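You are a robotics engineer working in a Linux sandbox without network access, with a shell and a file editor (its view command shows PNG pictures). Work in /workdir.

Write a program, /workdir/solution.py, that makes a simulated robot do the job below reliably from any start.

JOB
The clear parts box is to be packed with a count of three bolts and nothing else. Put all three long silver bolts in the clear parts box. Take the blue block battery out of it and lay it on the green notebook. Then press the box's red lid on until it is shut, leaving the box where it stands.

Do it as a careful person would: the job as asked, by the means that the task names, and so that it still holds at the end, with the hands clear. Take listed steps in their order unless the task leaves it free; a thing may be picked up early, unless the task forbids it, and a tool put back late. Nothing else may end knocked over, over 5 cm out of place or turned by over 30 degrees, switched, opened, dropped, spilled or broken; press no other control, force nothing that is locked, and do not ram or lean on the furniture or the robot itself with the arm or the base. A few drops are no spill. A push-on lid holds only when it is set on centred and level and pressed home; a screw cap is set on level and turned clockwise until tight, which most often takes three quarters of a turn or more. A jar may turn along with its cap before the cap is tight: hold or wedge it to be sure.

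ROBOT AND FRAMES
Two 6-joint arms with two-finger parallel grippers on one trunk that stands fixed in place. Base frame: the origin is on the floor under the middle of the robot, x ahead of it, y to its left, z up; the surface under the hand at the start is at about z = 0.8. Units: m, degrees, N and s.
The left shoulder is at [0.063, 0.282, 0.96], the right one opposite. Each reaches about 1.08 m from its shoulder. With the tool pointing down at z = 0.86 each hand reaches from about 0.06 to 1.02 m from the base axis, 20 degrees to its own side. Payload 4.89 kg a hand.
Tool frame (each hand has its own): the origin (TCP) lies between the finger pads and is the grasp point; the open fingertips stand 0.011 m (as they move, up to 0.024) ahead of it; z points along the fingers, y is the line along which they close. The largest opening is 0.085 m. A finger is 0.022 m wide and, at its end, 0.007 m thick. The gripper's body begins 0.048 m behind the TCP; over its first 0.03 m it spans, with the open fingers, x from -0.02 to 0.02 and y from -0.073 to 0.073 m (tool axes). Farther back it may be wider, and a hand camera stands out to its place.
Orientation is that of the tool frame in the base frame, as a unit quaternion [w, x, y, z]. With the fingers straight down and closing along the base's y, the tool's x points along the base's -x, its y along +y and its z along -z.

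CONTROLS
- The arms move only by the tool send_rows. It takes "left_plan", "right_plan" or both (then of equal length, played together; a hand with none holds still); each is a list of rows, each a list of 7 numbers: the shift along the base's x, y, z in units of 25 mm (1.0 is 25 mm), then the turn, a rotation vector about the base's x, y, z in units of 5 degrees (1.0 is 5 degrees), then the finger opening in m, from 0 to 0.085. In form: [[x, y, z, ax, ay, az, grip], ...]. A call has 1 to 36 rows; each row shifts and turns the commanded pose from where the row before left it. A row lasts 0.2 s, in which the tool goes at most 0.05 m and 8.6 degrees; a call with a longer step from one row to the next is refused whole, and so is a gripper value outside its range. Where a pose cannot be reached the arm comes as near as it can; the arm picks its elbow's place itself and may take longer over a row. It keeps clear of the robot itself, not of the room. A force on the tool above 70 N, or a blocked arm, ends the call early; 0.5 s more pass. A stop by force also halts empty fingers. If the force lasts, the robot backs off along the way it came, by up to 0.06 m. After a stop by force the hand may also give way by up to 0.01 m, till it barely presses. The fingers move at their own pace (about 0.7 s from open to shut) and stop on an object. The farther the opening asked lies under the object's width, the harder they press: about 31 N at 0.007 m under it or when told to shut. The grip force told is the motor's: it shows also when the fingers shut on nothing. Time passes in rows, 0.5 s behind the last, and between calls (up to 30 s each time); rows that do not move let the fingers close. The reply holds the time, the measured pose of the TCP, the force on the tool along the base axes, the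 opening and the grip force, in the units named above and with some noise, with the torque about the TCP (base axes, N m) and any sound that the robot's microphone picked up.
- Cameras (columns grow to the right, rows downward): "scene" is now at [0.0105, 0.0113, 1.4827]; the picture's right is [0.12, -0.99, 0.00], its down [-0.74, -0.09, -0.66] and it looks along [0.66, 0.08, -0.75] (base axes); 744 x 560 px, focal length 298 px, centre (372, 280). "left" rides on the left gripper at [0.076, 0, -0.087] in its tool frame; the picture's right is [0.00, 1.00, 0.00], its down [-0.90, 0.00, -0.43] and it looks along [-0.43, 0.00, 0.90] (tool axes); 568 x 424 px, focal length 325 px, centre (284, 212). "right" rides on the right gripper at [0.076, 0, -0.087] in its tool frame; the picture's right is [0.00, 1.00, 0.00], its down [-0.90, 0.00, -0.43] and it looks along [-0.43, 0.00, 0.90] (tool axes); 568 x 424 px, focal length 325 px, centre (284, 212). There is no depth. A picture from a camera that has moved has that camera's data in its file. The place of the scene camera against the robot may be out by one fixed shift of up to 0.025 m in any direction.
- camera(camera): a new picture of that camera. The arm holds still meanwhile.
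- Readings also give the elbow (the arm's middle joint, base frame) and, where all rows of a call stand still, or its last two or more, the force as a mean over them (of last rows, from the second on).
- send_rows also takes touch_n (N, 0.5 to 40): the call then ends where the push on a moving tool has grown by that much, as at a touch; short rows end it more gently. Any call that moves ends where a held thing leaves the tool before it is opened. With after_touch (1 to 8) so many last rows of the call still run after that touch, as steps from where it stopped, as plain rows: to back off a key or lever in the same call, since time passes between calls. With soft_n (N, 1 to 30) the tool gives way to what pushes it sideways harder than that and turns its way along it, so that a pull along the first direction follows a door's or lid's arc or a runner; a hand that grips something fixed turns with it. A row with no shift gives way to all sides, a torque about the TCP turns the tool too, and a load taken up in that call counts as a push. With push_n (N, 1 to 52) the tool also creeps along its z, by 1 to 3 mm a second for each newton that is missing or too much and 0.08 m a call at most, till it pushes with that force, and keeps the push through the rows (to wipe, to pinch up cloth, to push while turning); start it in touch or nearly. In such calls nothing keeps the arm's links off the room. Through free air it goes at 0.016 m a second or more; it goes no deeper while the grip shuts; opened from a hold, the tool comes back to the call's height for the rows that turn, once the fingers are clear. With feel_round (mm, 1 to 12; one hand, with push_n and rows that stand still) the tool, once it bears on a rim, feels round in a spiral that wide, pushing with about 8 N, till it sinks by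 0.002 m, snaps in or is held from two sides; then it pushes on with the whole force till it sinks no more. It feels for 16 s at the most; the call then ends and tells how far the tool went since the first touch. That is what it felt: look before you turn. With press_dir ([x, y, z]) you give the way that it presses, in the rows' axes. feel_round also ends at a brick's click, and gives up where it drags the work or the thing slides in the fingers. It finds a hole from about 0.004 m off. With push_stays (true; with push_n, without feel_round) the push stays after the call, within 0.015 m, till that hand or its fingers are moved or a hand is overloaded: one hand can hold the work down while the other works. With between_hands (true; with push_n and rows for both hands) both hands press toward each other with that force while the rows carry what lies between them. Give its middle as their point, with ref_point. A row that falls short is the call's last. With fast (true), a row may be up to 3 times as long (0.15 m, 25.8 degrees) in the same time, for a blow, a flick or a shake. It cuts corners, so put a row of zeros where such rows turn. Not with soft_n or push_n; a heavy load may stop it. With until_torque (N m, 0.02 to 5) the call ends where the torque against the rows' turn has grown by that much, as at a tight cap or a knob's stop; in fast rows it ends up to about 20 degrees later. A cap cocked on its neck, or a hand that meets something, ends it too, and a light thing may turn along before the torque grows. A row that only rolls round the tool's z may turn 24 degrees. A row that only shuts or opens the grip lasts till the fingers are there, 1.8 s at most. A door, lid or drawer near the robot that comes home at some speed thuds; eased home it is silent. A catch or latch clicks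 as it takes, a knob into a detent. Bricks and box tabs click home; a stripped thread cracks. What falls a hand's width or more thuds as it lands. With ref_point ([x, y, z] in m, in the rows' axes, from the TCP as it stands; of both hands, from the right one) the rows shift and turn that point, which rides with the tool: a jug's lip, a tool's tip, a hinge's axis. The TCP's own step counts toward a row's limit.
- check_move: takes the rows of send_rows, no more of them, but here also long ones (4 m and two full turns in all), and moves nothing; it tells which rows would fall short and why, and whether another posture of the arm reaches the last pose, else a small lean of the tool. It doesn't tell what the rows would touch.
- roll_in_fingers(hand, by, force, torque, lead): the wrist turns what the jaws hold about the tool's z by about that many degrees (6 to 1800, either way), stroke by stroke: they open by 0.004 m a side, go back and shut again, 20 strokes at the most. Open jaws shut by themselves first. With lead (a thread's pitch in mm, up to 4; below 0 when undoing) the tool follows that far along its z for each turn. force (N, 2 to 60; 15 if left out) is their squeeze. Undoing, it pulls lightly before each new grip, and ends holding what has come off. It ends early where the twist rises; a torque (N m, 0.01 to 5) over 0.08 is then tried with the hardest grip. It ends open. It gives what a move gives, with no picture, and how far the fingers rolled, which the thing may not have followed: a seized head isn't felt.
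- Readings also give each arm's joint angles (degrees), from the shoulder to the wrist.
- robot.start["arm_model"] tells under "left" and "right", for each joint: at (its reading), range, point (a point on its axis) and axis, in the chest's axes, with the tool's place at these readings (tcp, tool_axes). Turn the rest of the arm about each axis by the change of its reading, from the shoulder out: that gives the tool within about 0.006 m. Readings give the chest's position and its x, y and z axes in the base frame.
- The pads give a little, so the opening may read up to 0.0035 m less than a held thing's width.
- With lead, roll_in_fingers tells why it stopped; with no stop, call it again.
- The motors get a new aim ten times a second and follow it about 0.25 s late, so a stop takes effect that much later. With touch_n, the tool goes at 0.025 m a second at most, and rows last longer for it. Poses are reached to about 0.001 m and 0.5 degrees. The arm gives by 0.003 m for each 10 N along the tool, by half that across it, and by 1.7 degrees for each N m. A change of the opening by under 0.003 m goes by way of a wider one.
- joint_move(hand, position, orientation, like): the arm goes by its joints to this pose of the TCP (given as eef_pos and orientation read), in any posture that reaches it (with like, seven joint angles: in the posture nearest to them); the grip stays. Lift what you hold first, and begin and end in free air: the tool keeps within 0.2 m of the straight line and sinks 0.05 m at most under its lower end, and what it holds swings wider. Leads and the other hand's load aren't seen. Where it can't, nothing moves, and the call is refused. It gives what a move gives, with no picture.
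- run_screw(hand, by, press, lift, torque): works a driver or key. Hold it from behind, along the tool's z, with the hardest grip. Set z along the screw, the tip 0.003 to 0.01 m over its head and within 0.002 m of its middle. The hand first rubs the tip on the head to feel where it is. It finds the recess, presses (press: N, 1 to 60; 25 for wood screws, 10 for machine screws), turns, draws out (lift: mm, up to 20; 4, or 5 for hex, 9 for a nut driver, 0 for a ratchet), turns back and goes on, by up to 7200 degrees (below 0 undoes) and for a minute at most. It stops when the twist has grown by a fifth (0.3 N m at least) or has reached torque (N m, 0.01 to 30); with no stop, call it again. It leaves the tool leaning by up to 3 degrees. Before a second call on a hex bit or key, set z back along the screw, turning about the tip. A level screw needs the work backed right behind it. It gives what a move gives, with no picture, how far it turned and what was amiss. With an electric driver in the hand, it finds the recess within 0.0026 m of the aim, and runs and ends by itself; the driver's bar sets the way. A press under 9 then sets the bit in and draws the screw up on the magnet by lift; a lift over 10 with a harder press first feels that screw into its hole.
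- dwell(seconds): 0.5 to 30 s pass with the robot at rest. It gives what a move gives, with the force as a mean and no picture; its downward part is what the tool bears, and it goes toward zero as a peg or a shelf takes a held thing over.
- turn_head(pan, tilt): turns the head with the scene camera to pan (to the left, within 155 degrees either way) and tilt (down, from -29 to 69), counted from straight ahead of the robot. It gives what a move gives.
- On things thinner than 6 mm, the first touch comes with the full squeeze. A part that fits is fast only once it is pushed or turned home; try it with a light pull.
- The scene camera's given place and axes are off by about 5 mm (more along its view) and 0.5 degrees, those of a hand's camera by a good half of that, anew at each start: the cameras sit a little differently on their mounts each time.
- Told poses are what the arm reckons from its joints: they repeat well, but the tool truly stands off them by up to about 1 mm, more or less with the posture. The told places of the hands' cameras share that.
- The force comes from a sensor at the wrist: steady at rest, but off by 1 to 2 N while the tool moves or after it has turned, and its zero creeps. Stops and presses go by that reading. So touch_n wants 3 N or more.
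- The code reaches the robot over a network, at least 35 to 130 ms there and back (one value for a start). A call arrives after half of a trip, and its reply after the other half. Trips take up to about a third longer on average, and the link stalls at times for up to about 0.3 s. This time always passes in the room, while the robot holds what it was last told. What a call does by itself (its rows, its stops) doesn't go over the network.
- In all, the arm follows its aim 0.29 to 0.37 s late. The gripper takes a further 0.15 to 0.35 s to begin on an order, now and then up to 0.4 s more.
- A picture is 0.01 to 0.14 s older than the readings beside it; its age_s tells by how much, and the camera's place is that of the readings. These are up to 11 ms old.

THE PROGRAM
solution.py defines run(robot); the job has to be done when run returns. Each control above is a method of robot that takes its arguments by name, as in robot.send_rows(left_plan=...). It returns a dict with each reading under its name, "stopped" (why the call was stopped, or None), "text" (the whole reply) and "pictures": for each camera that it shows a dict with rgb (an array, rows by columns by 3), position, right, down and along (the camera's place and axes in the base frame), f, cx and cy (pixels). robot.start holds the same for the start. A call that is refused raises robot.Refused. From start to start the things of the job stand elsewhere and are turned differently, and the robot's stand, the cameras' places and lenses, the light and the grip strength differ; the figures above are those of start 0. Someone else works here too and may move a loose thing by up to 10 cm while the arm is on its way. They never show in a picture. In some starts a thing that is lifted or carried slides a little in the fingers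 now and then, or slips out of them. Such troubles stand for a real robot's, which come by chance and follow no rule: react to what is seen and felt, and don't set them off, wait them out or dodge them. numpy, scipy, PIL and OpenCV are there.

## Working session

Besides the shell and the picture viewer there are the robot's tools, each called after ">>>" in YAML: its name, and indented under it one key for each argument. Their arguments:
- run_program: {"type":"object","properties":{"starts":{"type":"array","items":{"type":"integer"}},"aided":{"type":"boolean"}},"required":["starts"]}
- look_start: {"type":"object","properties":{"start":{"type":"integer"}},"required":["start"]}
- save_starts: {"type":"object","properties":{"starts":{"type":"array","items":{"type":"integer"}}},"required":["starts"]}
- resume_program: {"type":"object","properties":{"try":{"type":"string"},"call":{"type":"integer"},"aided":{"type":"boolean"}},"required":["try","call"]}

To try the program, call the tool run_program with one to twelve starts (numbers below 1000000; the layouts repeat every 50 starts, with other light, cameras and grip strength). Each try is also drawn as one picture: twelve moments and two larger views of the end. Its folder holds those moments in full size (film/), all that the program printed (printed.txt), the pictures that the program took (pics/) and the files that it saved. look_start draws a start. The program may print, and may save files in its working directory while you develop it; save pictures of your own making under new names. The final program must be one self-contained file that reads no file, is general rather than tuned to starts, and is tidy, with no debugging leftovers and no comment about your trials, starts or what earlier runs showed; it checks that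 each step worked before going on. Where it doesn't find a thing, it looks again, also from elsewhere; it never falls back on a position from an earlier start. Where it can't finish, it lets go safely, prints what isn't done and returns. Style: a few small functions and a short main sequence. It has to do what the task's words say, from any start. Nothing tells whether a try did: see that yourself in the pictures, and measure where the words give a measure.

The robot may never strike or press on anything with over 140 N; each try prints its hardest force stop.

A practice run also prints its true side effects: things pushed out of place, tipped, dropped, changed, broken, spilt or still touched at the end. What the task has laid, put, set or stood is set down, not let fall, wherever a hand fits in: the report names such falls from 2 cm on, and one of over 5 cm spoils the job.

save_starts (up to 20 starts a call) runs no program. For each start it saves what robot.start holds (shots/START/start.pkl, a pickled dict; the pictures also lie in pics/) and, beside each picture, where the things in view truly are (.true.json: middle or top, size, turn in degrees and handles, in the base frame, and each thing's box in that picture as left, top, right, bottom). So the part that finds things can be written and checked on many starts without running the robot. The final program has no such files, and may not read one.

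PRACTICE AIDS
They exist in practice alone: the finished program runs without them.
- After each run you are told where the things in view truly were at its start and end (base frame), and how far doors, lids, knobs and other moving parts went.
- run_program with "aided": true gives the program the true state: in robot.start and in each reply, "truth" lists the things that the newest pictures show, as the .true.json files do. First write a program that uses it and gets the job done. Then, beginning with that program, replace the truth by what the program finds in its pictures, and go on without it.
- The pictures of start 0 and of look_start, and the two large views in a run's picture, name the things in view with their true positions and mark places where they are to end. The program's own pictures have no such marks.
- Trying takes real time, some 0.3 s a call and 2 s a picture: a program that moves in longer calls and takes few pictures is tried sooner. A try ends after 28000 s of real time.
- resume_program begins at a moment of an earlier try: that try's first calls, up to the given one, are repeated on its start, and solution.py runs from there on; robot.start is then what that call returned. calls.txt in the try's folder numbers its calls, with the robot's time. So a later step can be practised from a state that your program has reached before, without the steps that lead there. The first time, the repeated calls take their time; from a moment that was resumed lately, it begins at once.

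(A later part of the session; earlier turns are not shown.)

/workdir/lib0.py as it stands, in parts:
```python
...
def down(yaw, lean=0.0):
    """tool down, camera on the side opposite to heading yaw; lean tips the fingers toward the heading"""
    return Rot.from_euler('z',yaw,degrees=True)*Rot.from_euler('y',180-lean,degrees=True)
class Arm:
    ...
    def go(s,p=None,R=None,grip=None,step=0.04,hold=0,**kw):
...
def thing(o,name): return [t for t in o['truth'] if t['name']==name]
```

>>> run_program:
  starts: [0]
  aided: true

```text
start 0: the program ran to its end; ended at 28 s after 23 calls; force stops 0; side effects: none; picture: runs/002_start0/film.png
truly, at the start (base frame, m): long bolt middle [0.63, -0.009, 0.817], turned 127.0 degrees; clear parts box middle [0.87, 0.12, 0.83], turned -135.0 degrees; long bolt middle [0.69, -0.09, 0.817], turned 127.0 degrees; long bolt middle [0.694, 0.038, 0.817], turned 127.0 degrees; block battery middle [0.845, 0.096, 0.828], turned -135.0 degrees; notebook middle [0.693, -0.027, 0.806], turned -143.0 degrees; lid middle [0.583, -0.216, 0.818], turned -135.0 degrees; pliers middle [0.638, -0.327, 0.808], turned -143.0 degrees; cross screwdriver middle [0.788, -0.18, 0.815], turned -131.0 degrees; hand brush middle [0.462, -0.169, 0.818], turned -132.0 degrees; black fan lead middle [0.801, -0.369, 0.802]; insulating tape middle [0.644, -0.502, 0.809], turned -135.0 degrees; black banana plug middle [0.916, -0.259, 0.804], turned -135.0 degrees; fan rotor middle [0.912, -0.459, 0.848], turned to 0.0 degrees (shut 0.0, open 360.0); red fan lead middle [0.934, -0.348, 0.802]; test fan middle [0.912, -0.459, 0.844], turned -135.0 degrees
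truly, at the end (base frame, m): long bolt middle [0.63, -0.009, 0.817], turned 127.0 degrees; clear parts box middle [0.87, 0.12, 0.83], turned -135.0 degrees; long bolt middle [0.69, -0.09, 0.817], turned 127.0 degrees; long bolt middle [0.694, 0.038, 0.817], turned 127.0 degrees; block battery middle [0.845, 0.096, 0.828], turned -135.0 degrees; notebook middle [0.693, -0.027, 0.806], turned -143.0 degrees; cross screwdriver middle [0.788, -0.18, 0.815], turned -131.0 degrees; lid middle [0.583, -0.216, 0.818], turned -135.0 degrees; spare servo middle [0.926, -0.085, 0.821], turned -150.0 degrees; pliers middle [0.638, -0.327, 0.808], turned -143.0 degrees; hand brush middle [0.462, -0.169, 0.818], turned -132.0 degrees; hex key middle [0.979, 0.018, 0.802], turned -125.0 degrees; wire offcut middle [0.989, -0.02, 0.801], turned -55.0 degrees; insulating tape middle [0.644, -0.502, 0.809], turned -135.0 degrees; spare servo middle [1.004, -0.085, 0.821], turned -110.0 degrees; burnt out servo middle [0.979, -0.166, 0.82], turned -127.0 degrees
truly, parts that move: fan rotor turns from 0 (shut) to 360 (open) degrees: 0 at the start, 0 to 0 on the way, 0 at the end; top tool cabinet drawer slides from 0 (shut) to 315 (open) mm: 0 at the start, 0 to 0 on the way, 0 at the end
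5826, -0.216, 0.938]
right_orientation: [0.0, 0.383, 0.924, -0.001]
right_force: [1.4, -1.5, -0.1]
right_wrist_torque: [0.24, 0.21, -0.02]
right_finger_gap: 0.0851
right_gripper_force: 0.2
right_joint angles: [7.6, 14.1, 0.0, 105.2, 119.3, 90.2, 52.7]
right_elbow: [0.1621, -0.3989, 1.372]
right joints allow a turn about the tool's z of: [120.0, -220.0]
chest position: [0.0, 0.0001, 0.96]
chest axes: [[1.0, 0.0, 0.0], [0.0, 1.0, 0.0], [0.0, 0.0, 1.0]]
head pan, tilt: [6.7, 48.6]
taken dict_keys(['stopped', 'text', 'taken', 'truth', 'pictures'])
right go [ 0.583 -0.216  0.938] err [-0.0004  0.0002  0.    ] 0.27 F [-0.1, 1.6, 0.4] T [-0.24, -0.02, 0.03] gap 0.0851 0.1 None [7.5, 14.0, 0.0, 105.4, 119.5, 89.9, -37.4] [] 5.1
right go [ 0.5335 -0.1665  0.938 ] err [ 0.0002 -0.0003  0.0002] 0.4 F [2.9, -1.4, -0.2] T [0.18, 0.35, -0.1] gap 0.0851 0.0 None [25.9, 12.6, 0.0, 116.2, 139.6, 117.9, 68.3] [] 8.3
right go [ 0.5335 -0.1665  0.888 ] err [ 0.0003  0.0003 -0.0004] 0.48 F [4.0, -1.9, 0.7] T [0.25, 0.39, -0.15] gap 0.0851 0.0 None [33.2, 25.1, 0.0, 120.7, 159.2, 138.4, 71.8] [] 9.7
right go [ 0.533 -0.316  1.068] err [-0.0008  0.0001  0.0004] 0.5 F [0.6, 0.0, -0.2] T [-0.02, 0.1, 0.01] gap 0.0851 0.1 None [-3.8, -2.9, 0.0, 103.9, 101.2, 89.7, -3.7] [] 12.2
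left go [0.87 0.12 0.98] err [ 0.0001 -0.0009  0.0008] 0.14 F [0.0, -1.7, -0.7] T [0.25, 0.06, 0.01] gap 0.0851 0.1 None [11.4, 58.9, 0.0, 24.9, 83.8, 89.9, -33.5] [] 15.0
left go [0.87 0.12 0.91] err [ 0.0003  0.0007 -0.0005] 0.28 F [0.1, -1.8, -0.3] T [0.27, 0.06, -0.01] gap 0.0851 0.1 None [11.3, 58.5, 0.0, 36.0, 94.6, 89.9, -33.5] [] 16.1
left go [0.8205 0.1695 0.89  ] err [ 0.0001 -0.0002  0.0007] 0.72 F [-0.6, 0.4, -1.2] T [-0.16, -0.11, -0.02] gap 0.0851 0.1 None [-1.2, 42.3, 0.0, 95.5, 177.2, 56.8, -34.5] [] 18.3
left go [0.7993 0.1907 0.87  ] err [-0.0005  0.0005 -0.0003] 0.39 F [-1.1, 1.7, -1.5] T [-0.25, -0.16, -0.05] gap 0.0851 0.0 None [-6.6, 52.9, 0.0, 100.3, 212.5, 42.4, -23.3] [] 19.7
left go [0.87 0.12 0.98] err [ 0.0007 -0.0008  0.0003] 0.31 F [-0.3, -1.1, -0.8] T [0.17, 0.0, -0.03] gap 0.0851 0.1 None [11.4, 58.7, 0.0, 25.2, 84.1, 89.9, -33.8] [] 22.8
left go [0.87 0.12 0.93] err [-0.0009  0.0012 -0.0004] 0.26 F [0.7, 1.8, 1.3] T [-0.25, 0.04, 0.0] gap 0.0851 0.0 None [11.3, 58.1, 0.0, 33.7, 91.7, 90.1, 56.4] [] 25.9
left go [ 0.693 -0.027  0.956] err [-0.0007 -0.0001  0.0003] 0.26 F [0.5, -0.1, 0.4] T [0.0, 0.07, 0.0] gap 0.0851 0.1 None [25.3, 41.1, 0.0, 61.1, 102.2, 89.9, 25.4] [] 27.9
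```

```bash
cd /workdir; ls -R runs/002_start0; head -c 3000 runs/002_start0/printed.txt; cat runs/002_start0/calls.txt | cut -c1-200 | head; cat > mont.py <<'E'
import sys
from PIL import Image, ImageDraw
out=sys.argv[1]; nc=int(sys.argv[2]); fs=sys.argv[3:]
ims=[Image.open(f).convert('RGB') for f in fs]
w=max(i.width for i in ims); h=max(i.height for i in ims)
W=Image.new('RGB',(w*nc,h*((len(ims)+nc-1)//nc)))
for k,i in enumerate(ims):
    ImageDraw.Draw(i).text((3,3),fs[k][-34:],fill=(255,255,0))
    W.paste(i,(w*(k%nc),h*(k//nc)))
W.save(out)
E
python3 mont.py pics/a.png 2 $(ls runs/002_start0/pics/*right.png | tail -4);  python3 mont.py pics/b.png 3 $(ls runs/002_start0/pics/*left.png | tail -6)
```

```text
runs/002_start0:
calls.txt
film
film.png
pics
printed.txt
solution.py

runs/002_start0/film:
00_0s.png
01_5s.png
02_5s.png
03_12s.png
04_12s.png
05_18s.png
06_18s.png
07_26s.png
08_26s.png
09_28s.png
10_28s.png
11_28s.png

runs/002_start0/pics:
000_left.json
000_left.png
000_right.json
000_right.png
000_scene.json
000_scene.png
002_right.json
002_right.png
005_right.json
005_right.png
007_right.json
007_right.png
009_right.json
009_right.png
013_left.json
013_left.png
015_left.json
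015_left.png
018_left.json
018_left.png
020_left.json
020_left.png
024_left.json
024_left.png
026_left.json
026_left.png
027_scene.json
027_scene.png
<class 'list'> [{'name': 'long bolt', 'centre': [0.63, -0.009, 0.817], 'size': [0.043, 0.007, 0.008], 'yaw': 127.0, 'tilt': 0, 'foot_top_z': [0.813, 0.821]}, {'name': 'clear parts box', 'centre': [0.87, 0.12, 0.83], 'size': [0.162, 0.09, 0.061], 'yaw': -135.0, 'tilt': 0, 'foot_top_z': [0.8, 0.861]}]
right go [ 0.583 -0.216  0.938] err [-0.0004  0.      0.    ] 0.12 F [1.4, -1.5, -0.1] T [0.24, 0.21, -0.02] gap 0.0851 0.2 None [7.6, 14.1, 0.0, 105.2, 119.3, 90.2, 52.7] [] 1.9
clock: 1.9
left_eef_pos: [0.5602, 0.296, 1.1195]
left_orientation: [-0.001, 0.0, 1.0, 0.0]
left_force: [0.1, 0.4, 0.1]
left_wrist_torque: [-0.05, 0.01, 0.0]
left_finger_gap: 0.0851
left_gripper_force: 0.0
left_joint angles: [-1.2, 0.9, 0.0, 92.5, 93.4, 90.0, -1.1]
left_elbow: [0.0669, 0.413, 1.3851]
right_eef_pos: [0.5826, -0.216, 0.938]
right_orientation: [0.0, 0.383, 0.924, -0.001]
right_force: [1.4, -1.5, -0.1]
right_wrist_torque: [0.24, 0.21, -0.02]
right_finger_gap: 0.0851
right_gripper_force: 0.2
right_joint angles: [7.6, 14.1, 0.0, 105.2, 119.3, 90.2, 52.7]
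right_elbow: [0.1621, -0.3989, 1.372]
right joints allow a turn about the tool's z of: [120.0, -220.0]
chest position: [0.0, 0.0001, 0.96]
chest axes: [[1.0, 0.0, 0.0], [0.0, 1.0, 0.0], [0.0, 0.0, 1.0]]
head pan, tilt: [6.7, 48.6]
taken dict_keys(['stopped', 'text', 'taken', 'truth', 'pictures'])
right go [ 0.583 -0.216  0.938] err [-0.0004  0.0002  0.    ] 0.27 F [-0.1, 1.6, 0.4] T [-0.24, -0.02, 0.03] gap 0.0851 0.1 None [7.5, 14.0, 0.0, 105.4, 119.5, 89.9, -37.4] [] 5.1
right go [ 0.5335 -0.1665  0.938 ] err [ 0.0002 -0.0003  0.0002] 0.4 F [2.9, -1.4, -0.2] T [0.18, 0.35, -0.1] gap 0.0851 0.0 None [25.9, 12.6, 0.0, 116.2, 139.6, 117.9, 68.3] [] 8.3
right go [ 0.5335 -0.1665  0.888 ] err [ 0.0003  0.0003 -0.0004] 0.48 F [4.0, -1.9, 0.7] T [0.25, 0.39, -0.15] gap 0.0851 0.0 None [33.2, 25.1, 0.0, 120.7, 159.2, 138.4, 71.8] [] 9.7
right go [ 0.533 -0.316  1.068] err [-0.0008  0.0001  0.0004] 0.5 F [0.6, 0.0, -0.2] T [-0.02, 0.1, 0.01] gap 0.0851 0.1 None [-3.8, -2.9, 0.0, 103.9, 101.2, 89.7, -3.7] [] 12.2
left go [0.87 0.12 0.98] err [ 0.0001 -0.0009  0.0008] 0.14 F [0.0, -1.7, -0.7] T [0.25, 0.06, 0.01] gap 0.0851 0.1 None [11.4, 58.9, 0.0, 24.9, 83.8, 89.9, -33.5] [] 15.0
left go [0.87 0.12 0.91] err [ 0.0003  0.0007 -0.0005] 0.28 F [0.1, -1.8, -0.3] T [0.27, 0.06, -0.01] gap 0.0851 0.1 None [11.3, 58.5, 0.0, 36.0, 94.6, 89.9, -33.5] [] 16.1
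left go [0.8205 0.1695 0.89  ] err [ 0.0001 -0.0002  0.0007] 0.72 F [-0.6, 0.4, -1.2] T [-0.16, -0.11, -0.02] gap 0.0851 0.1 None [-1.2, 42.3, 0.0, 95.5, 177.2, 56.8, -34.5] [] 18.3
left go [0.7993 0.1907 0.87  ] err [-0.0005  0.0005 -0.0003] 0.39 F [-1.1, 1.7, -1.5] T [-0.25, -0.16, -0.05] gap 0.0851 0.0 None [-6.6, 52.9, 0.0, 100.3, 212.5, 42.4, -23.3] [] 19.7
left go [0.87 0.12 0.98] err [ 0.0007 -0.0008  0.0003] 0.31 F [-0.3, -1.1, -0.8] T [0.17, 0.0, -0.03] gap 0.0851 0.1 None [11.4, 58.7, 0.0, 25.2, 84.1, 89.9, -33.8] [] 22.8
left go [0.87 0.12 0.93] err [-0.0009  0.00121 1.9 s send_rows
2 2.0 s camera
3 5.1 s send_rows
4 5.2 s camera
5 8.3 s send_rows
6 8.3 s camera
7 9.7 s send_rows
8 9.7 s camera
9 12.2 s send_rows
10 15.0 s send_rows
```

View /workdir/pics/a.png

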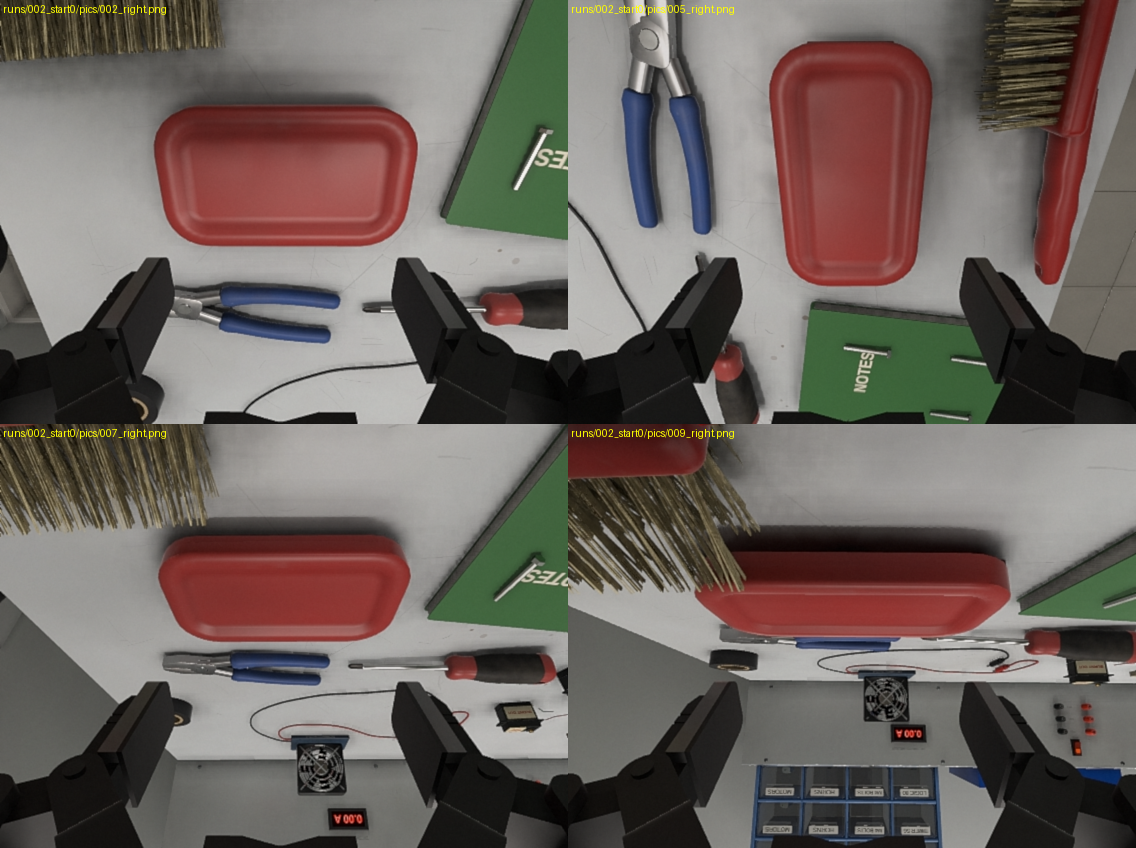

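View /workdir/pics/b.png

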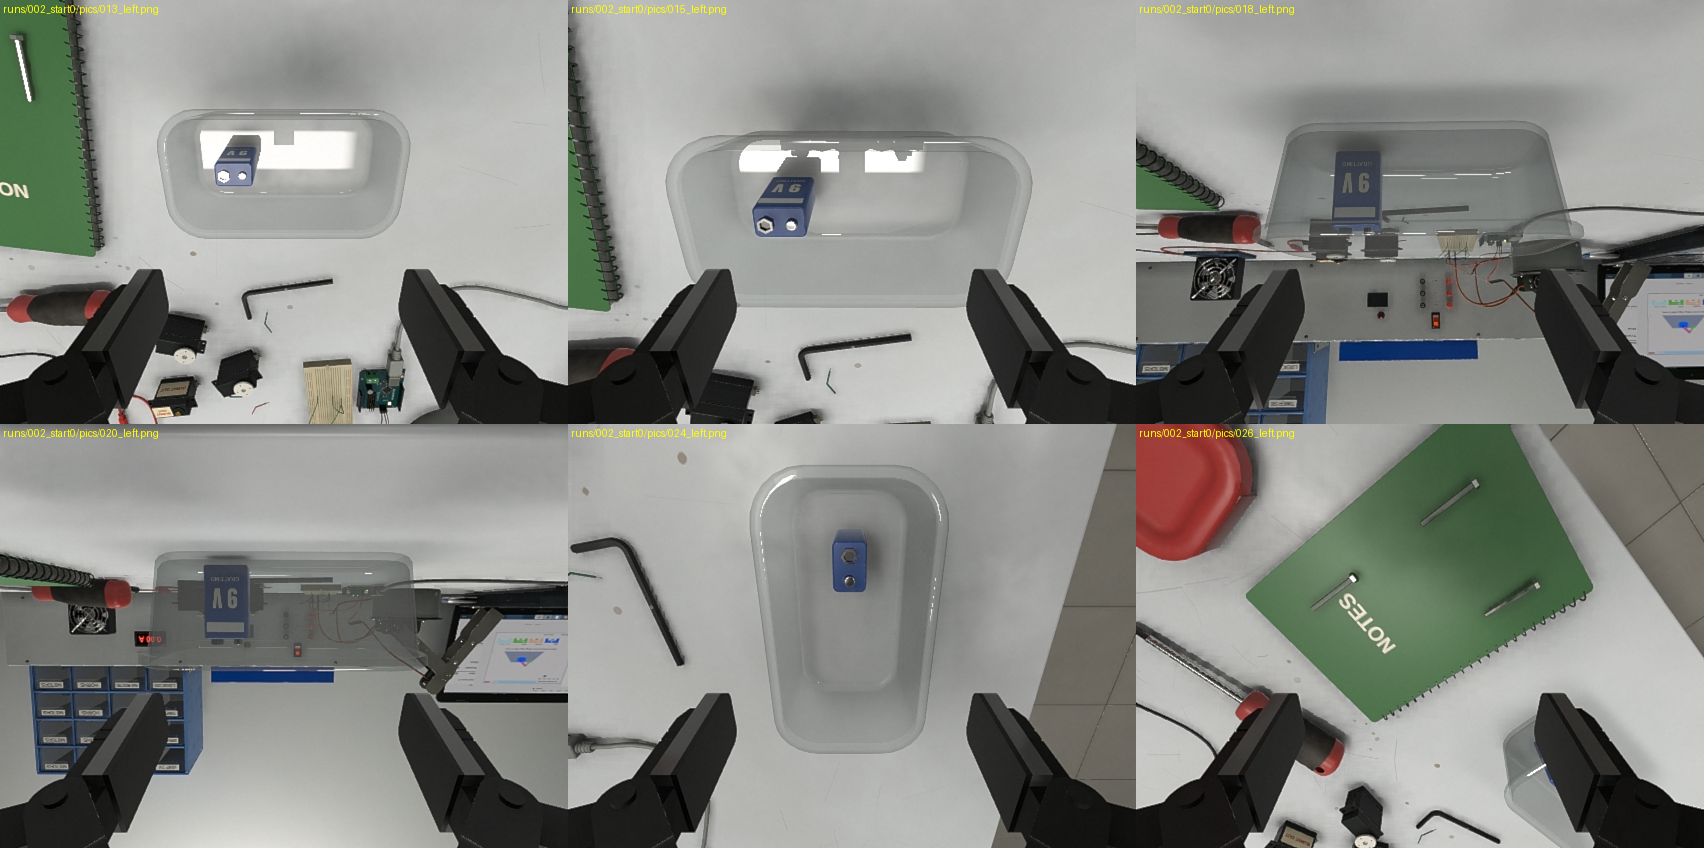

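```bash
cd /workdir; cat lib0.py > solution.py; cat >> solution.py <<'E'
def run(robot):
    st=robot.start
    L=Arm(robot,'left'); R=Arm(robot,'right')
    lid=np.array(thing(st,'lid')[0]['centre']); box=np.array(thing(st,'clear parts box')[0]['centre']); nb=np.array(thing(st,'notebook')[0]['centre'])
    def hd(a): return np.array([np.cos(np.radians(a)),np.sin(np.radians(a)),0])
    # look from the notebook side with the left hand, low
    R.go(R.p+[-0.1,-0.2,0.05])
    for a in (-90,-135,-60):
        L.go(lid-hd(a)*0.09+[0,0,0.15],down(a,55))
        L.go(lid-hd(a)*0.09+[0,0,0.065],down(a,58)); robot.camera(camera='left')
        L.go(lid-hd(a)*0.09+[0,0,0.045],down(a,58),touch_n=4); robot.camera(camera='left')
        L.go(lid-hd(a)*0.09+[0,0,0.15],down(a,55))
    robot.camera(camera='scene')
E
python3 -c "
from PIL import Image
a=Image.open('runs/002_start0/pics/026_left.png').crop((0,0,160,160)).resize((640,640),Image.LANCZOS)
b=Image.open('runs/002_start0/pics/005_right.png').crop((190,20,380,210)).resize((640,640),Image.LANCZOS)
W=Image.new('RGB',(1280,640));W.paste(a,(0,0));W.paste(b,(640,0));W.save('pics/a.png')"
```

```text
(no output)
```

>>> run_program:
  starts: [0]
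  aided: true

```text
start 0: the program ran to its end; ended at 23 s after 20 calls; force stops 0; side effects: none; picture: runs/003_start0/film.png
truly, at the start (base frame, m): long bolt middle [0.63, -0.009, 0.817], turned 127.0 degrees; clear parts box middle [0.87, 0.12, 0.83], turned -135.0 degrees; long bolt middle [0.69, -0.09, 0.817], turned 127.0 degrees; long bolt middle [0.694, 0.038, 0.817], turned 127.0 degrees; block battery middle [0.845, 0.096, 0.828], turned -135.0 degrees; notebook middle [0.693, -0.027, 0.806], turned -143.0 degrees; lid middle [0.583, -0.216, 0.818], turned -135.0 degrees; pliers middle [0.638, -0.327, 0.808], turned -143.0 degrees; cross screwdriver middle [0.788, -0.18, 0.815], turned -131.0 degrees; hand brush middle [0.462, -0.169, 0.818], turned -132.0 degrees; black fan lead middle [0.801, -0.369, 0.802]; insulating tape middle [0.644, -0.502, 0.809], turned -135.0 degrees; black banana plug middle [0.916, -0.259, 0.804], turned -135.0 degrees; fan rotor middle [0.912, -0.459, 0.848], turned to 0.0 degrees (shut 0.0, open 360.0); red fan lead middle [0.934, -0.348, 0.802]; test fan middle [0.912, -0.459, 0.844], turned -135.0 degrees
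truly, at the end (base frame, m): clear parts box middle [0.87, 0.12, 0.83], turned -135.0 degrees; long bolt middle [0.69, -0.09, 0.817], turned 127.0 degrees; notebook middle [0.693, -0.027, 0.806], turned -143.0 degrees; lid middle [0.583, -0.216, 0.818], turned -135.0 degrees; hand brush middle [0.462, -0.169, 0.818], turned -132.0 degrees; pliers middle [0.638, -0.327, 0.808], turned -143.0 degrees; cross screwdriver middle [0.788, -0.18, 0.815], turned -131.0 degrees; insulating tape middle [0.644, -0.502, 0.809], turned -135.0 degrees; black fan lead middle [0.801, -0.369, 0.802]; spare servo middle [0.926, -0.085, 0.821], turned -150.0 degrees; black banana plug middle [0.916, -0.259, 0.804], turned -135.0 degrees; top tool cabinet drawer middle [0.599, -0.175, 0.537], slid to 0.0 (shut 0.0, open 0.315)
truly, parts that move: fan rotor turns from 0 (shut) to 360 (open) degrees: 0 at the start, 0 to 0 on the way, 0 at the end; top tool cabinet drawer slides from 0 (shut) to 315 (open) mm: 0 at the start, 0 to 0 on the way, 0 at the end; second tool cabinet drawer slides from 0 (shut) to 315 (open) mm: 0 at the start, 0 to 0 on the way, 0 at the end
right go [ 0.5288 -0.467   1.135 ] err [-0.001  -0.0003 -0.0005] 0.26 F [0.8, 0.4, -0.1] T [-0.06, 0.14, 0.0] gap 0.0851 0.2 None [-22.4, -5.6, 0.0, 96.6, 91.0, 89.8, -22.4] [] 1.9
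left go [ 0.583 -0.126  0.968] err [-0.001  -0.0006  0.0001] 0.2 F [-1.3, -0.2, -2.8] T [-0.33, -0.02, 0.15] gap 0.0851 0.1 None [21.4, 32.5, 0.0, 98.6, 158.8, 40.4, -55.5] [] 5.2
left go [ 0.583 -0.126  0.883] err [ 0.0002 -0.0002  0.0005] 0.36 F [-1.5, 0.2, -2.4] T [-0.3, 0.0, 0.16] gap 0.0851 0.0 None [20.6, 42.3, 0.0, 100.4, 171.9, 37.3, -55.0] [] 6.6
left go [ 0.583 -0.126  0.863] err [ 0.0003  0.     -0.0003] 0.18 F [-0.5, 0.1, -0.3] T [-0.04, -0.04, 0.06] gap 0.0851 0.0 None [20.7, 44.6, 0.0, 100.6, 174.9, 37.6, -54.3] [] 8.2
left go [ 0.583 -0.126  0.968] err [-0.0005  0.0006 -0.0001] 0.36 F [0.4, 0.2, 0.1] T [-0.01, 0.01, -0.06] gap 0.0851 0.1 None [21.2, 32.6, 0.0, 98.4, 158.0, 40.0, -55.9] [] 9.6
left go [ 0.6466 -0.1524  0.968 ] err [ 0.0007 -0.0002  0.0007] 0.44 F [-0.5, -1.2, -0.3] T [0.11, 0.01, -0.07] gap 0.0851 0.0 None [21.6, 56.9, 0.0, 38.3, 66.2, 41.2, -126.6] [] 11.7
left go [ 0.6466 -0.1524  0.883 ] err [-0.0003 -0.0003 -0.0005] 0.39 F [-0.1, -1.2, -0.7] T [0.06, 0.06, -0.1] gap 0.0851 0.1 None [21.2, 61.7, 0.0, 42.4, 70.9, 39.3, -130.2] [] 13.0
left go [ 0.6466 -0.1524  0.863 ] err [-0.0004 -0.0001 -0.0002] 0.29 F [0.2, -0.7, 0.0] T [0.07, 0.0, -0.07] gap 0.0851 0.1 None [21.2, 62.3, 0.0, 44.2, 73.8, 39.1, -129.5] [] 14.6
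left go [ 0.6466 -0.1524  0.968 ] err [-0.      0.0006  0.0005] 0.13 F [0.3, -0.4, -0.9] T [-0.05, 0.11, -0.08] gap 0.0851 0.0 None [21.6, 57.1, 0.0, 37.8, 65.5, 41.4, -126.9] [] 15.9
left go [ 0.538  -0.1381  0.968 ] err [-0.0004 -0.0003 -0.0001] 0.31 F [0.7, 2.0, 0.8] T [-0.12, 0.04, -0.17] gap 0.0851 0.0 None [31.2, 29.8, 0.0, 110.5, 192.0, 66.7, -17.3] [] 18.7
left go [ 0.538  -0.1381  0.883 ] err [ 0.0005  0.0002 -0.0006] 0.13 F [0.4, 1.4, 0.5] T [-0.1, -0.02, -0.1] gap 0.0851 0.0 None [30.9, 41.4, 0.0, 111.5, 207.2, 65.7, -16.5] [] 20.0
left go [ 0.538  -0.1381  0.863 ] err [-0.0005  0.0001 -0.0001] 0.13 F [0.4, 0.2, -0.1] T [-0.03, 0.04, -0.04] gap 0.0851 0.0 None [30.9, 43.9, 0.0, 111.4, 209.6, 65.7, -16.4] [] 21.5
left go [ 0.538  -0.1381  0.968 ] err [-0.0001 -0.0001 -0.0003] 0.31 F [0.0, 0.5, -0.1] T [-0.03, -0.01, -0.05] gap 0.0851 0.2 None [31.2, 29.8, 0.0, 110.5, 192.0, 66.8, -17.4] [] 22.9
```

View /workdir/pics/a.png

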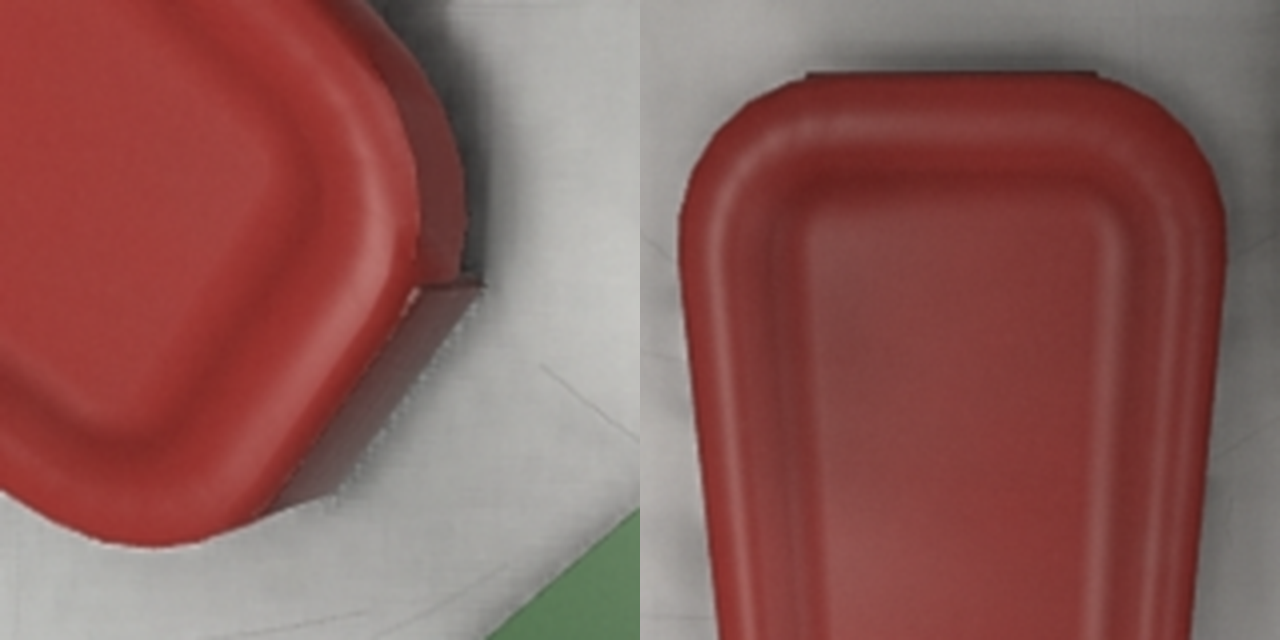

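```bash
cd /workdir; python3 mont.py pics/b.png 3 $(ls runs/003_start0/pics/*left.png | tail -6)
```

```text
(no output)
```

View /workdir/pics/b.png

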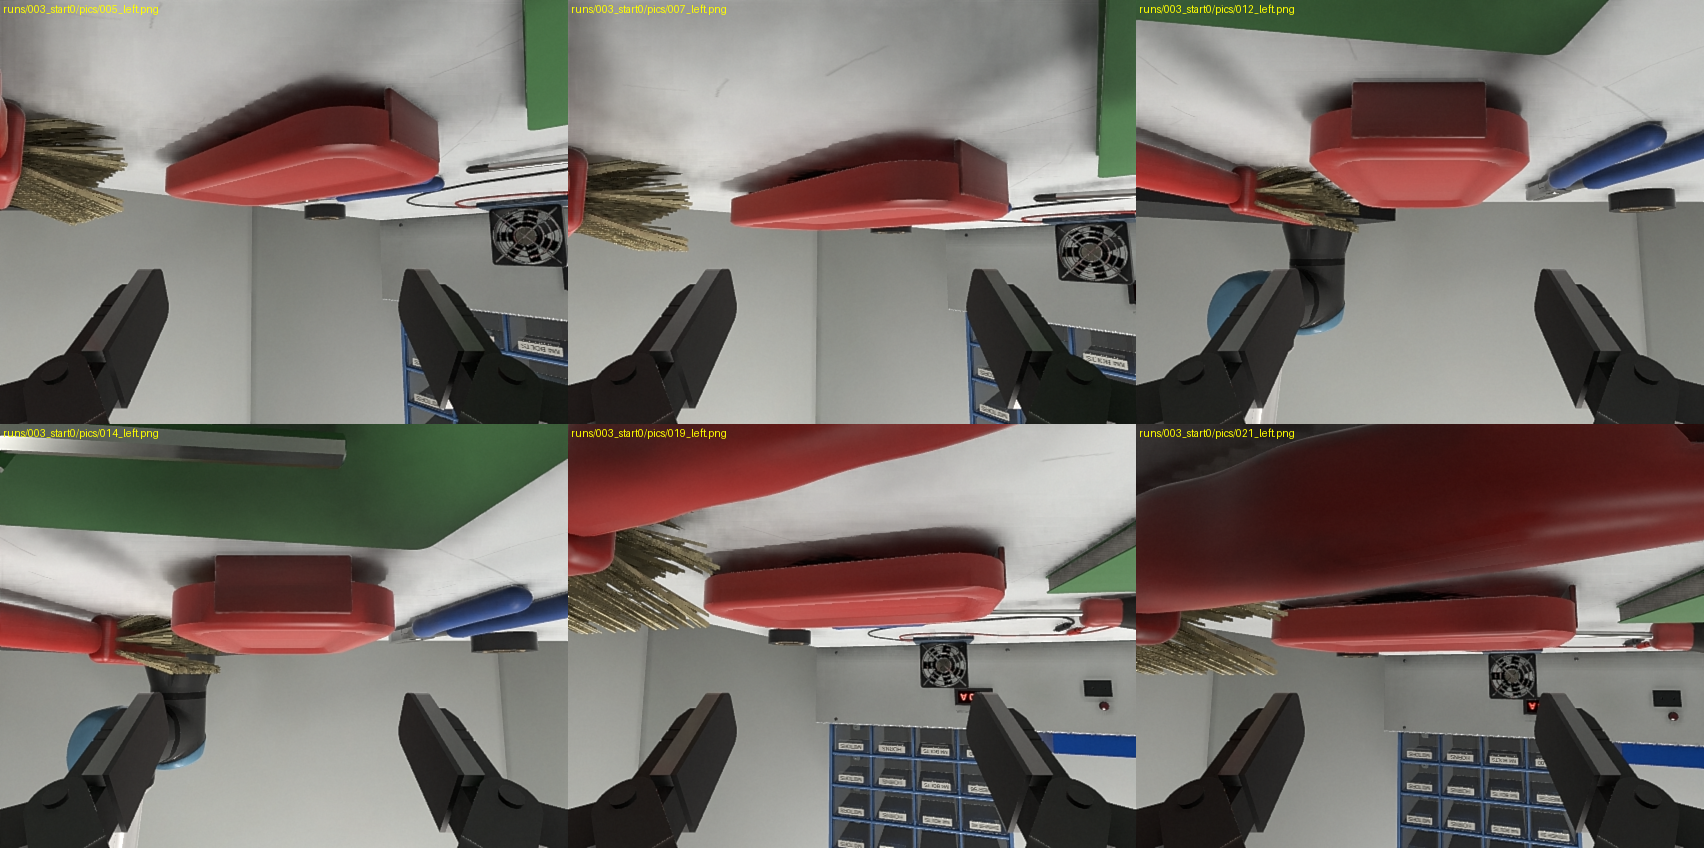

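```bash
cd /workdir; cat > cam.py <<'E'
import json,numpy as np,cv2
def load(f):
    c={k:np.array(v) for k,v in json.load(open(f.replace('.png','.json'))).items()}
    c['rgb']=cv2.imread(f)[:,:,::-1].copy(); return c
def ray(c,u,v): return c['along']+c['right']*(u-c['cx'])/c['f']+c['down']*(v-c['cy'])/c['f']
def hit(c,u,v,n,d):
    r=ray(c,u,v); n=np.array(n); return c['position']+r*(d-n@c['position'])/(n@r)
def proj(c,P):
    d=np.asarray(P)-c['position']; z=d@c['along']
    return np.stack([c['cx']+c['f']*(d@c['right'])/z,c['cy']+c['f']*(d@c['down'])/z],-1)
def ortho(c,o,ex,ey,w,h,res=0.0002):
    X,Y=np.meshgrid((np.arange(int(w/res))-int(w/res)/2)*res,(np.arange(int(h/res))-int(h/res)/2)*res)
    P=np.array(o)+X[...,None]*np.array(ex)+Y[...,None]*np.array(ey)
    uv=proj(c,P).astype(np.float32)
    return cv2.remap(c['rgb'],uv[...,0],uv[...,1],cv2.INTER_CUBIC)
def grid(im,res=0.0002,step=0.01):
    im=im.copy(); h,w=im.shape[:2]; s=int(round(step/res))
    for k in range(-30,31):
        x=w//2+k*s; y=h//2+k*s
        if 0<=x<w: im[::4,x]=(0,255,255); cv2.putText(im,str(int(k*step*1000)),(x+1,10),0,0.33,(255,255,0))
        if 0<=y<h: im[y,::4]=(0,255,255); cv2.putText(im,str(int(k*step*1000)),(1,y-1),0,0.33,(255,255,0))
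    return im
def save(f,im): cv2.imwrite(f,im[:,:,::-1] if im.ndim==3 else im)
E
python3 - <<'E'
from cam import *
ex=np.array([1,1,0])/2**.5; ey=np.array([-1,1,0])/2**.5; ez=np.array([0,0,1.])
lid=np.array([.583,-.216,.8]); box=np.array([.87,.12,.8])
a=grid(ortho(load('runs/003_start0/pics/014_left.png'),lid+ex*0.087+ez*0.02,ey,-ez,0.2,0.06))
b=grid(ortho(load('runs/003_start0/pics/019_left.png'),lid+ey*0.025+ez*0.02,ex,-ez,0.2,0.06))
c=grid(ortho(load('runs/002_start0/pics/002_right.png'),lid+ez*0.025,ex,ey,0.2,0.12))
d=grid(ortho(load('runs/002_start0/pics/020_left.png'),box+ez*0.03+ey*0.02,ex,-ez,0.2,0.12))
e=grid(ortho(load('runs/002_start0/pics/024_left.png'),box+ez*0.06,ex,ey,0.2,0.12))
save('pics/a.png',np.hstack([np.vstack([a,b,c])[:1196],np.vstack([d,e])[:1196]]))
E
cat lib0.py > solution.py; cat >> solution.py <<'E'
def run(robot):
    st=robot.start
    L=Arm(robot,'left'); R=Arm(robot,'right')
    lid=np.array(thing(st,'lid')[0]['centre']); lid[2]=0
    ex=np.array([1,1,0])/2**.5; ey=np.array([-1,1,0])/2**.5; ez=np.array([0,0,1.])
    R.go(lid+ez*0.9,down(45),grip=0)
    for x,y,z0 in [(-0.13,0,0.835),(0,0,.86),(0,0.02,.86),(0,0.04,.86),(0,0.052,.86),(-0.05,0,.86),(-0.08,0,.86)]:
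        p=lid+x*ex+y*ey
        R.go(p+ez*0.87)
        R.go(p+ez*z0)
        o=R.go(p+ez*(z0-0.03),step=0.001,touch_n=3)
        print('   TOUCH',x,y,R.p[2], o['right_force'])
        R.go(p+ez*0.87)
    print(o['text'])
E
```

```text
(no output)
```

>>> run_program:
  starts: [0]
  aided: true

```text
start 0: the program ran to its end; ended at 51 s after 29 calls; force stops 0; side effects: none; picture: runs/004_start0/film.png
truly, at the start (base frame, m): long bolt middle [0.63, -0.009, 0.817], turned 127.0 degrees; clear parts box middle [0.87, 0.12, 0.83], turned -135.0 degrees; long bolt middle [0.69, -0.09, 0.817], turned 127.0 degrees; long bolt middle [0.694, 0.038, 0.817], turned 127.0 degrees; block battery middle [0.845, 0.096, 0.828], turned -135.0 degrees; notebook middle [0.693, -0.027, 0.806], turned -143.0 degrees; lid middle [0.583, -0.216, 0.818], turned -135.0 degrees; pliers middle [0.638, -0.327, 0.808], turned -143.0 degrees; cross screwdriver middle [0.788, -0.18, 0.815], turned -131.0 degrees; hand brush middle [0.462, -0.169, 0.818], turned -132.0 degrees; black fan lead middle [0.801, -0.369, 0.802]; insulating tape middle [0.644, -0.502, 0.809], turned -135.0 degrees; black banana plug middle [0.916, -0.259, 0.804], turned -135.0 degrees; fan rotor middle [0.912, -0.459, 0.848], turned to 0.0 degrees (shut 0.0, open 360.0); red fan lead middle [0.934, -0.348, 0.802]; test fan middle [0.912, -0.459, 0.844], turned -135.0 degrees
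truly, at the end (base frame, m): long bolt middle [0.63, -0.009, 0.817], turned 127.0 degrees; clear parts box middle [0.87, 0.12, 0.83], turned -135.0 degrees; long bolt middle [0.69, -0.09, 0.817], turned 127.0 degrees; long bolt middle [0.694, 0.038, 0.817], turned 127.0 degrees; block battery middle [0.845, 0.096, 0.828], turned -135.0 degrees; notebook middle [0.693, -0.027, 0.806], turned -143.0 degrees; lid middle [0.59, -0.224, 0.818], turned -136.0 degrees; pliers middle [0.638, -0.327, 0.808], turned -143.0 degrees; hand brush middle [0.462, -0.169, 0.818], turned -132.0 degrees; insulating tape middle [0.644, -0.502, 0.809], turned -135.0 degrees; cross screwdriver middle [0.788, -0.18, 0.815], turned -131.0 degrees; black fan lead middle [0.801, -0.369, 0.802]; top tool cabinet drawer middle [0.599, -0.175, 0.537], slid to 0.0 (shut 0.0, open 0.315); red fan lead middle [0.934, -0.348, 0.802]; test fan middle [0.912, -0.459, 0.844], turned -135.0 degrees; spare servo middle [0.926, -0.085, 0.821], turned -150.0 degrees
truly, parts that move: fan rotor turns from 0 (shut) to 360 (open) degrees: 0 at the start, 0 to 0 on the way, 0 at the end; top tool cabinet drawer slides from 0 (shut) to 315 (open) mm: 0 at the start, 0 to 0 on the way, 0 at the end; second tool cabinet drawer slides from 0 (shut) to 315 (open) mm: 0 at the start, 0 to 0 on the way, 0 at the end
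0, 15.3, 0.0, 117.8, 133.3, 90.1, -40.9] [] 40.3
right go [ 0.5476 -0.2514  0.83  ] err [ 0.0012 -0.0002  0.0169] 0.0 F [0.0, 0.2, 0.9] T [-0.03, 0.02, -0.02] gap 0.0 21.2 stopped in row 16 (right hand): the force on the tool changed by as much as was asked; the commanded pose now lies on the row's line, as far along as the tool got [4.0, 16.8, 0.0, 118.5, 135.4, 90.1, -40.9] [] 44.0
   TOUCH -0.05 0 0.8469 [0.0, 0.2, 0.9]
right go [ 0.5476 -0.2514  0.87  ] err [-0.0006  0.0005  0.0001] 0.0 F [-0.3, 0.5, -0.3] T [-0.08, 0.0, -0.04] gap 0.0 25.1 None [4.1, 14.1, 0.0, 117.5, 131.9, 90.1, -40.8] [] 44.9
right go [ 0.5264 -0.2726  0.87  ] err [-0.      0.0003 -0.0002] 0.11 F [-0.1, 0.1, -0.2] T [-0.01, 0.01, -0.01] gap 0.0 25.0 None [1.7, 11.0, 0.0, 121.6, 132.9, 90.0, -43.3] [] 45.8
right go [ 0.5264 -0.2726  0.86  ] err [ 0.0007 -0.0007  0.0002] 0.11 F [-0.1, 0.1, 0.2] T [-0.02, -0.01, -0.01] gap 0.0 25.5 None [1.6, 12.1, 0.0, 122.1, 134.5, 90.1, -43.3] [] 46.8
right go [ 0.5264 -0.2726  0.83  ] err [ 0.0001 -0.0005  0.0207] 0.0 F [0.0, 0.0, 0.8] T [0.01, 0.02, 0.01] gap 0.0 24.8 stopped in row 12 (right hand): the force on the tool changed by as much as was asked; the commanded pose now lies on the row's line, as far along as the tool got [1.6, 13.2, 0.0, 122.7, 136.1, 90.1, -43.3] [] 49.8
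   TOUCH -0.08 0 0.8507 [0.0, 0.0, 0.8]
right go [ 0.5264 -0.2726  0.87  ] err [-0.      0.0004 -0.0002] 0.0 F [-0.3, -0.1, -0.3] T [0.0, -0.04, -0.01] gap 0.0 25.4 None [1.7, 11.1, 0.0, 121.6, 132.9, 90.1, -43.2] [] 50.7
clock: 49.8
left_eef_pos: [0.5602, 0.2959, 1.1195]
left_orientation: [-0.001, 0.0, 1.0, 0.0]
left_force: [0.0, 0.1, 0.2]
left_wrist_torque: [-0.01, -0.01, 0.0]
left_finger_gap: 0.0851
left_gripper_force: 0.0
left_joint angles: [-1.2, 0.9, 0.0, 92.5, 93.3, 90.0, -1.1]
left_elbow: [0.0669, 0.413, 1.3851]
right_eef_pos: [0.5265, -0.2731, 0.8507]
right_orientation: [0.001, -0.382, 0.924, -0.001]
right_force: [0.0, 0.0, 0.8]
right_wrist_torque: [0.01, 0.02, 0.01]
right_finger_gap: 0.0
right_gripper_force: 24.8
right_joint angles: [1.6, 13.2, 0.0, 122.7, 136.1, 90.1, -43.3]
right_elbow: [0.1571, -0.41, 1.3737]
right joints allow a turn about the tool's z of: [210.0, -130.0]
chest position: [0.0, 0.0001, 0.96]
chest axes: [[1.0, 0.0, 0.0], [0.0, 1.0, 0.0], [0.0, 0.0, 1.0]]
head pan, tilt: [6.7, 48.6]
stopped in row 12 (right hand): the force on the tool changed by as much as was asked; the commanded pose now lies on the row's line, as far along as the tool got
```

View /workdir/pics/a.png

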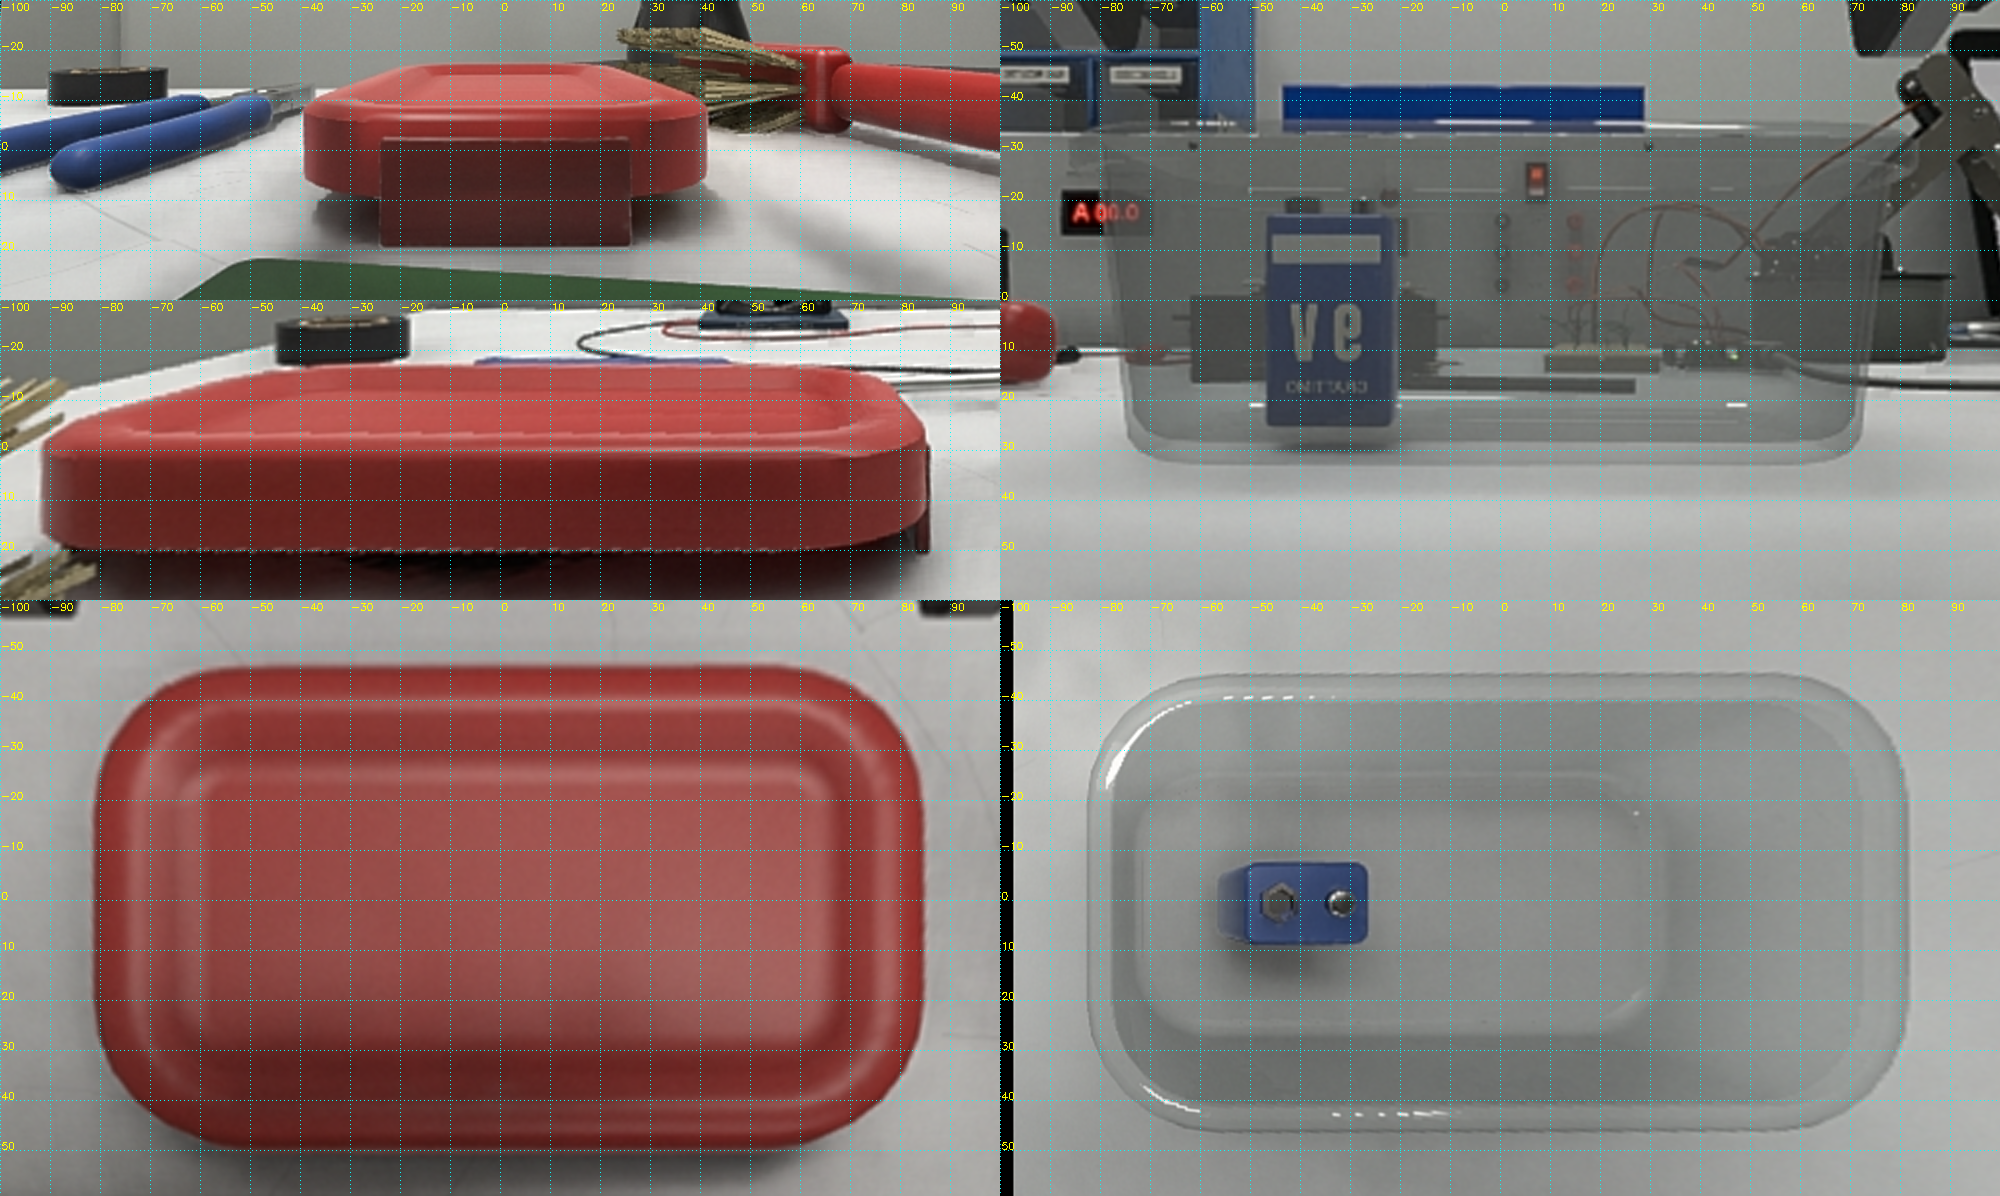

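```bash
cd /workdir; grep TOUCH runs/004*/printed.txt
```

```text
   TOUCH -0.13 0 0.8239 [-0.1, -0.1, 0.0]
   TOUCH 0 0 0.847 [0.1, -0.1, 0.4]
   TOUCH 0 0.02 0.8469 [0.3, -0.4, 0.7]
   TOUCH 0 0.04 0.8438 [-0.1, 0.0, 0.3]
   TOUCH 0 0.052 0.8401 [0.2, 0.6, 0.9]
   TOUCH -0.05 0 0.8469 [0.0, 0.2, 0.9]
   TOUCH -0.08 0 0.8507 [0.0, 0.0, 0.8]
```

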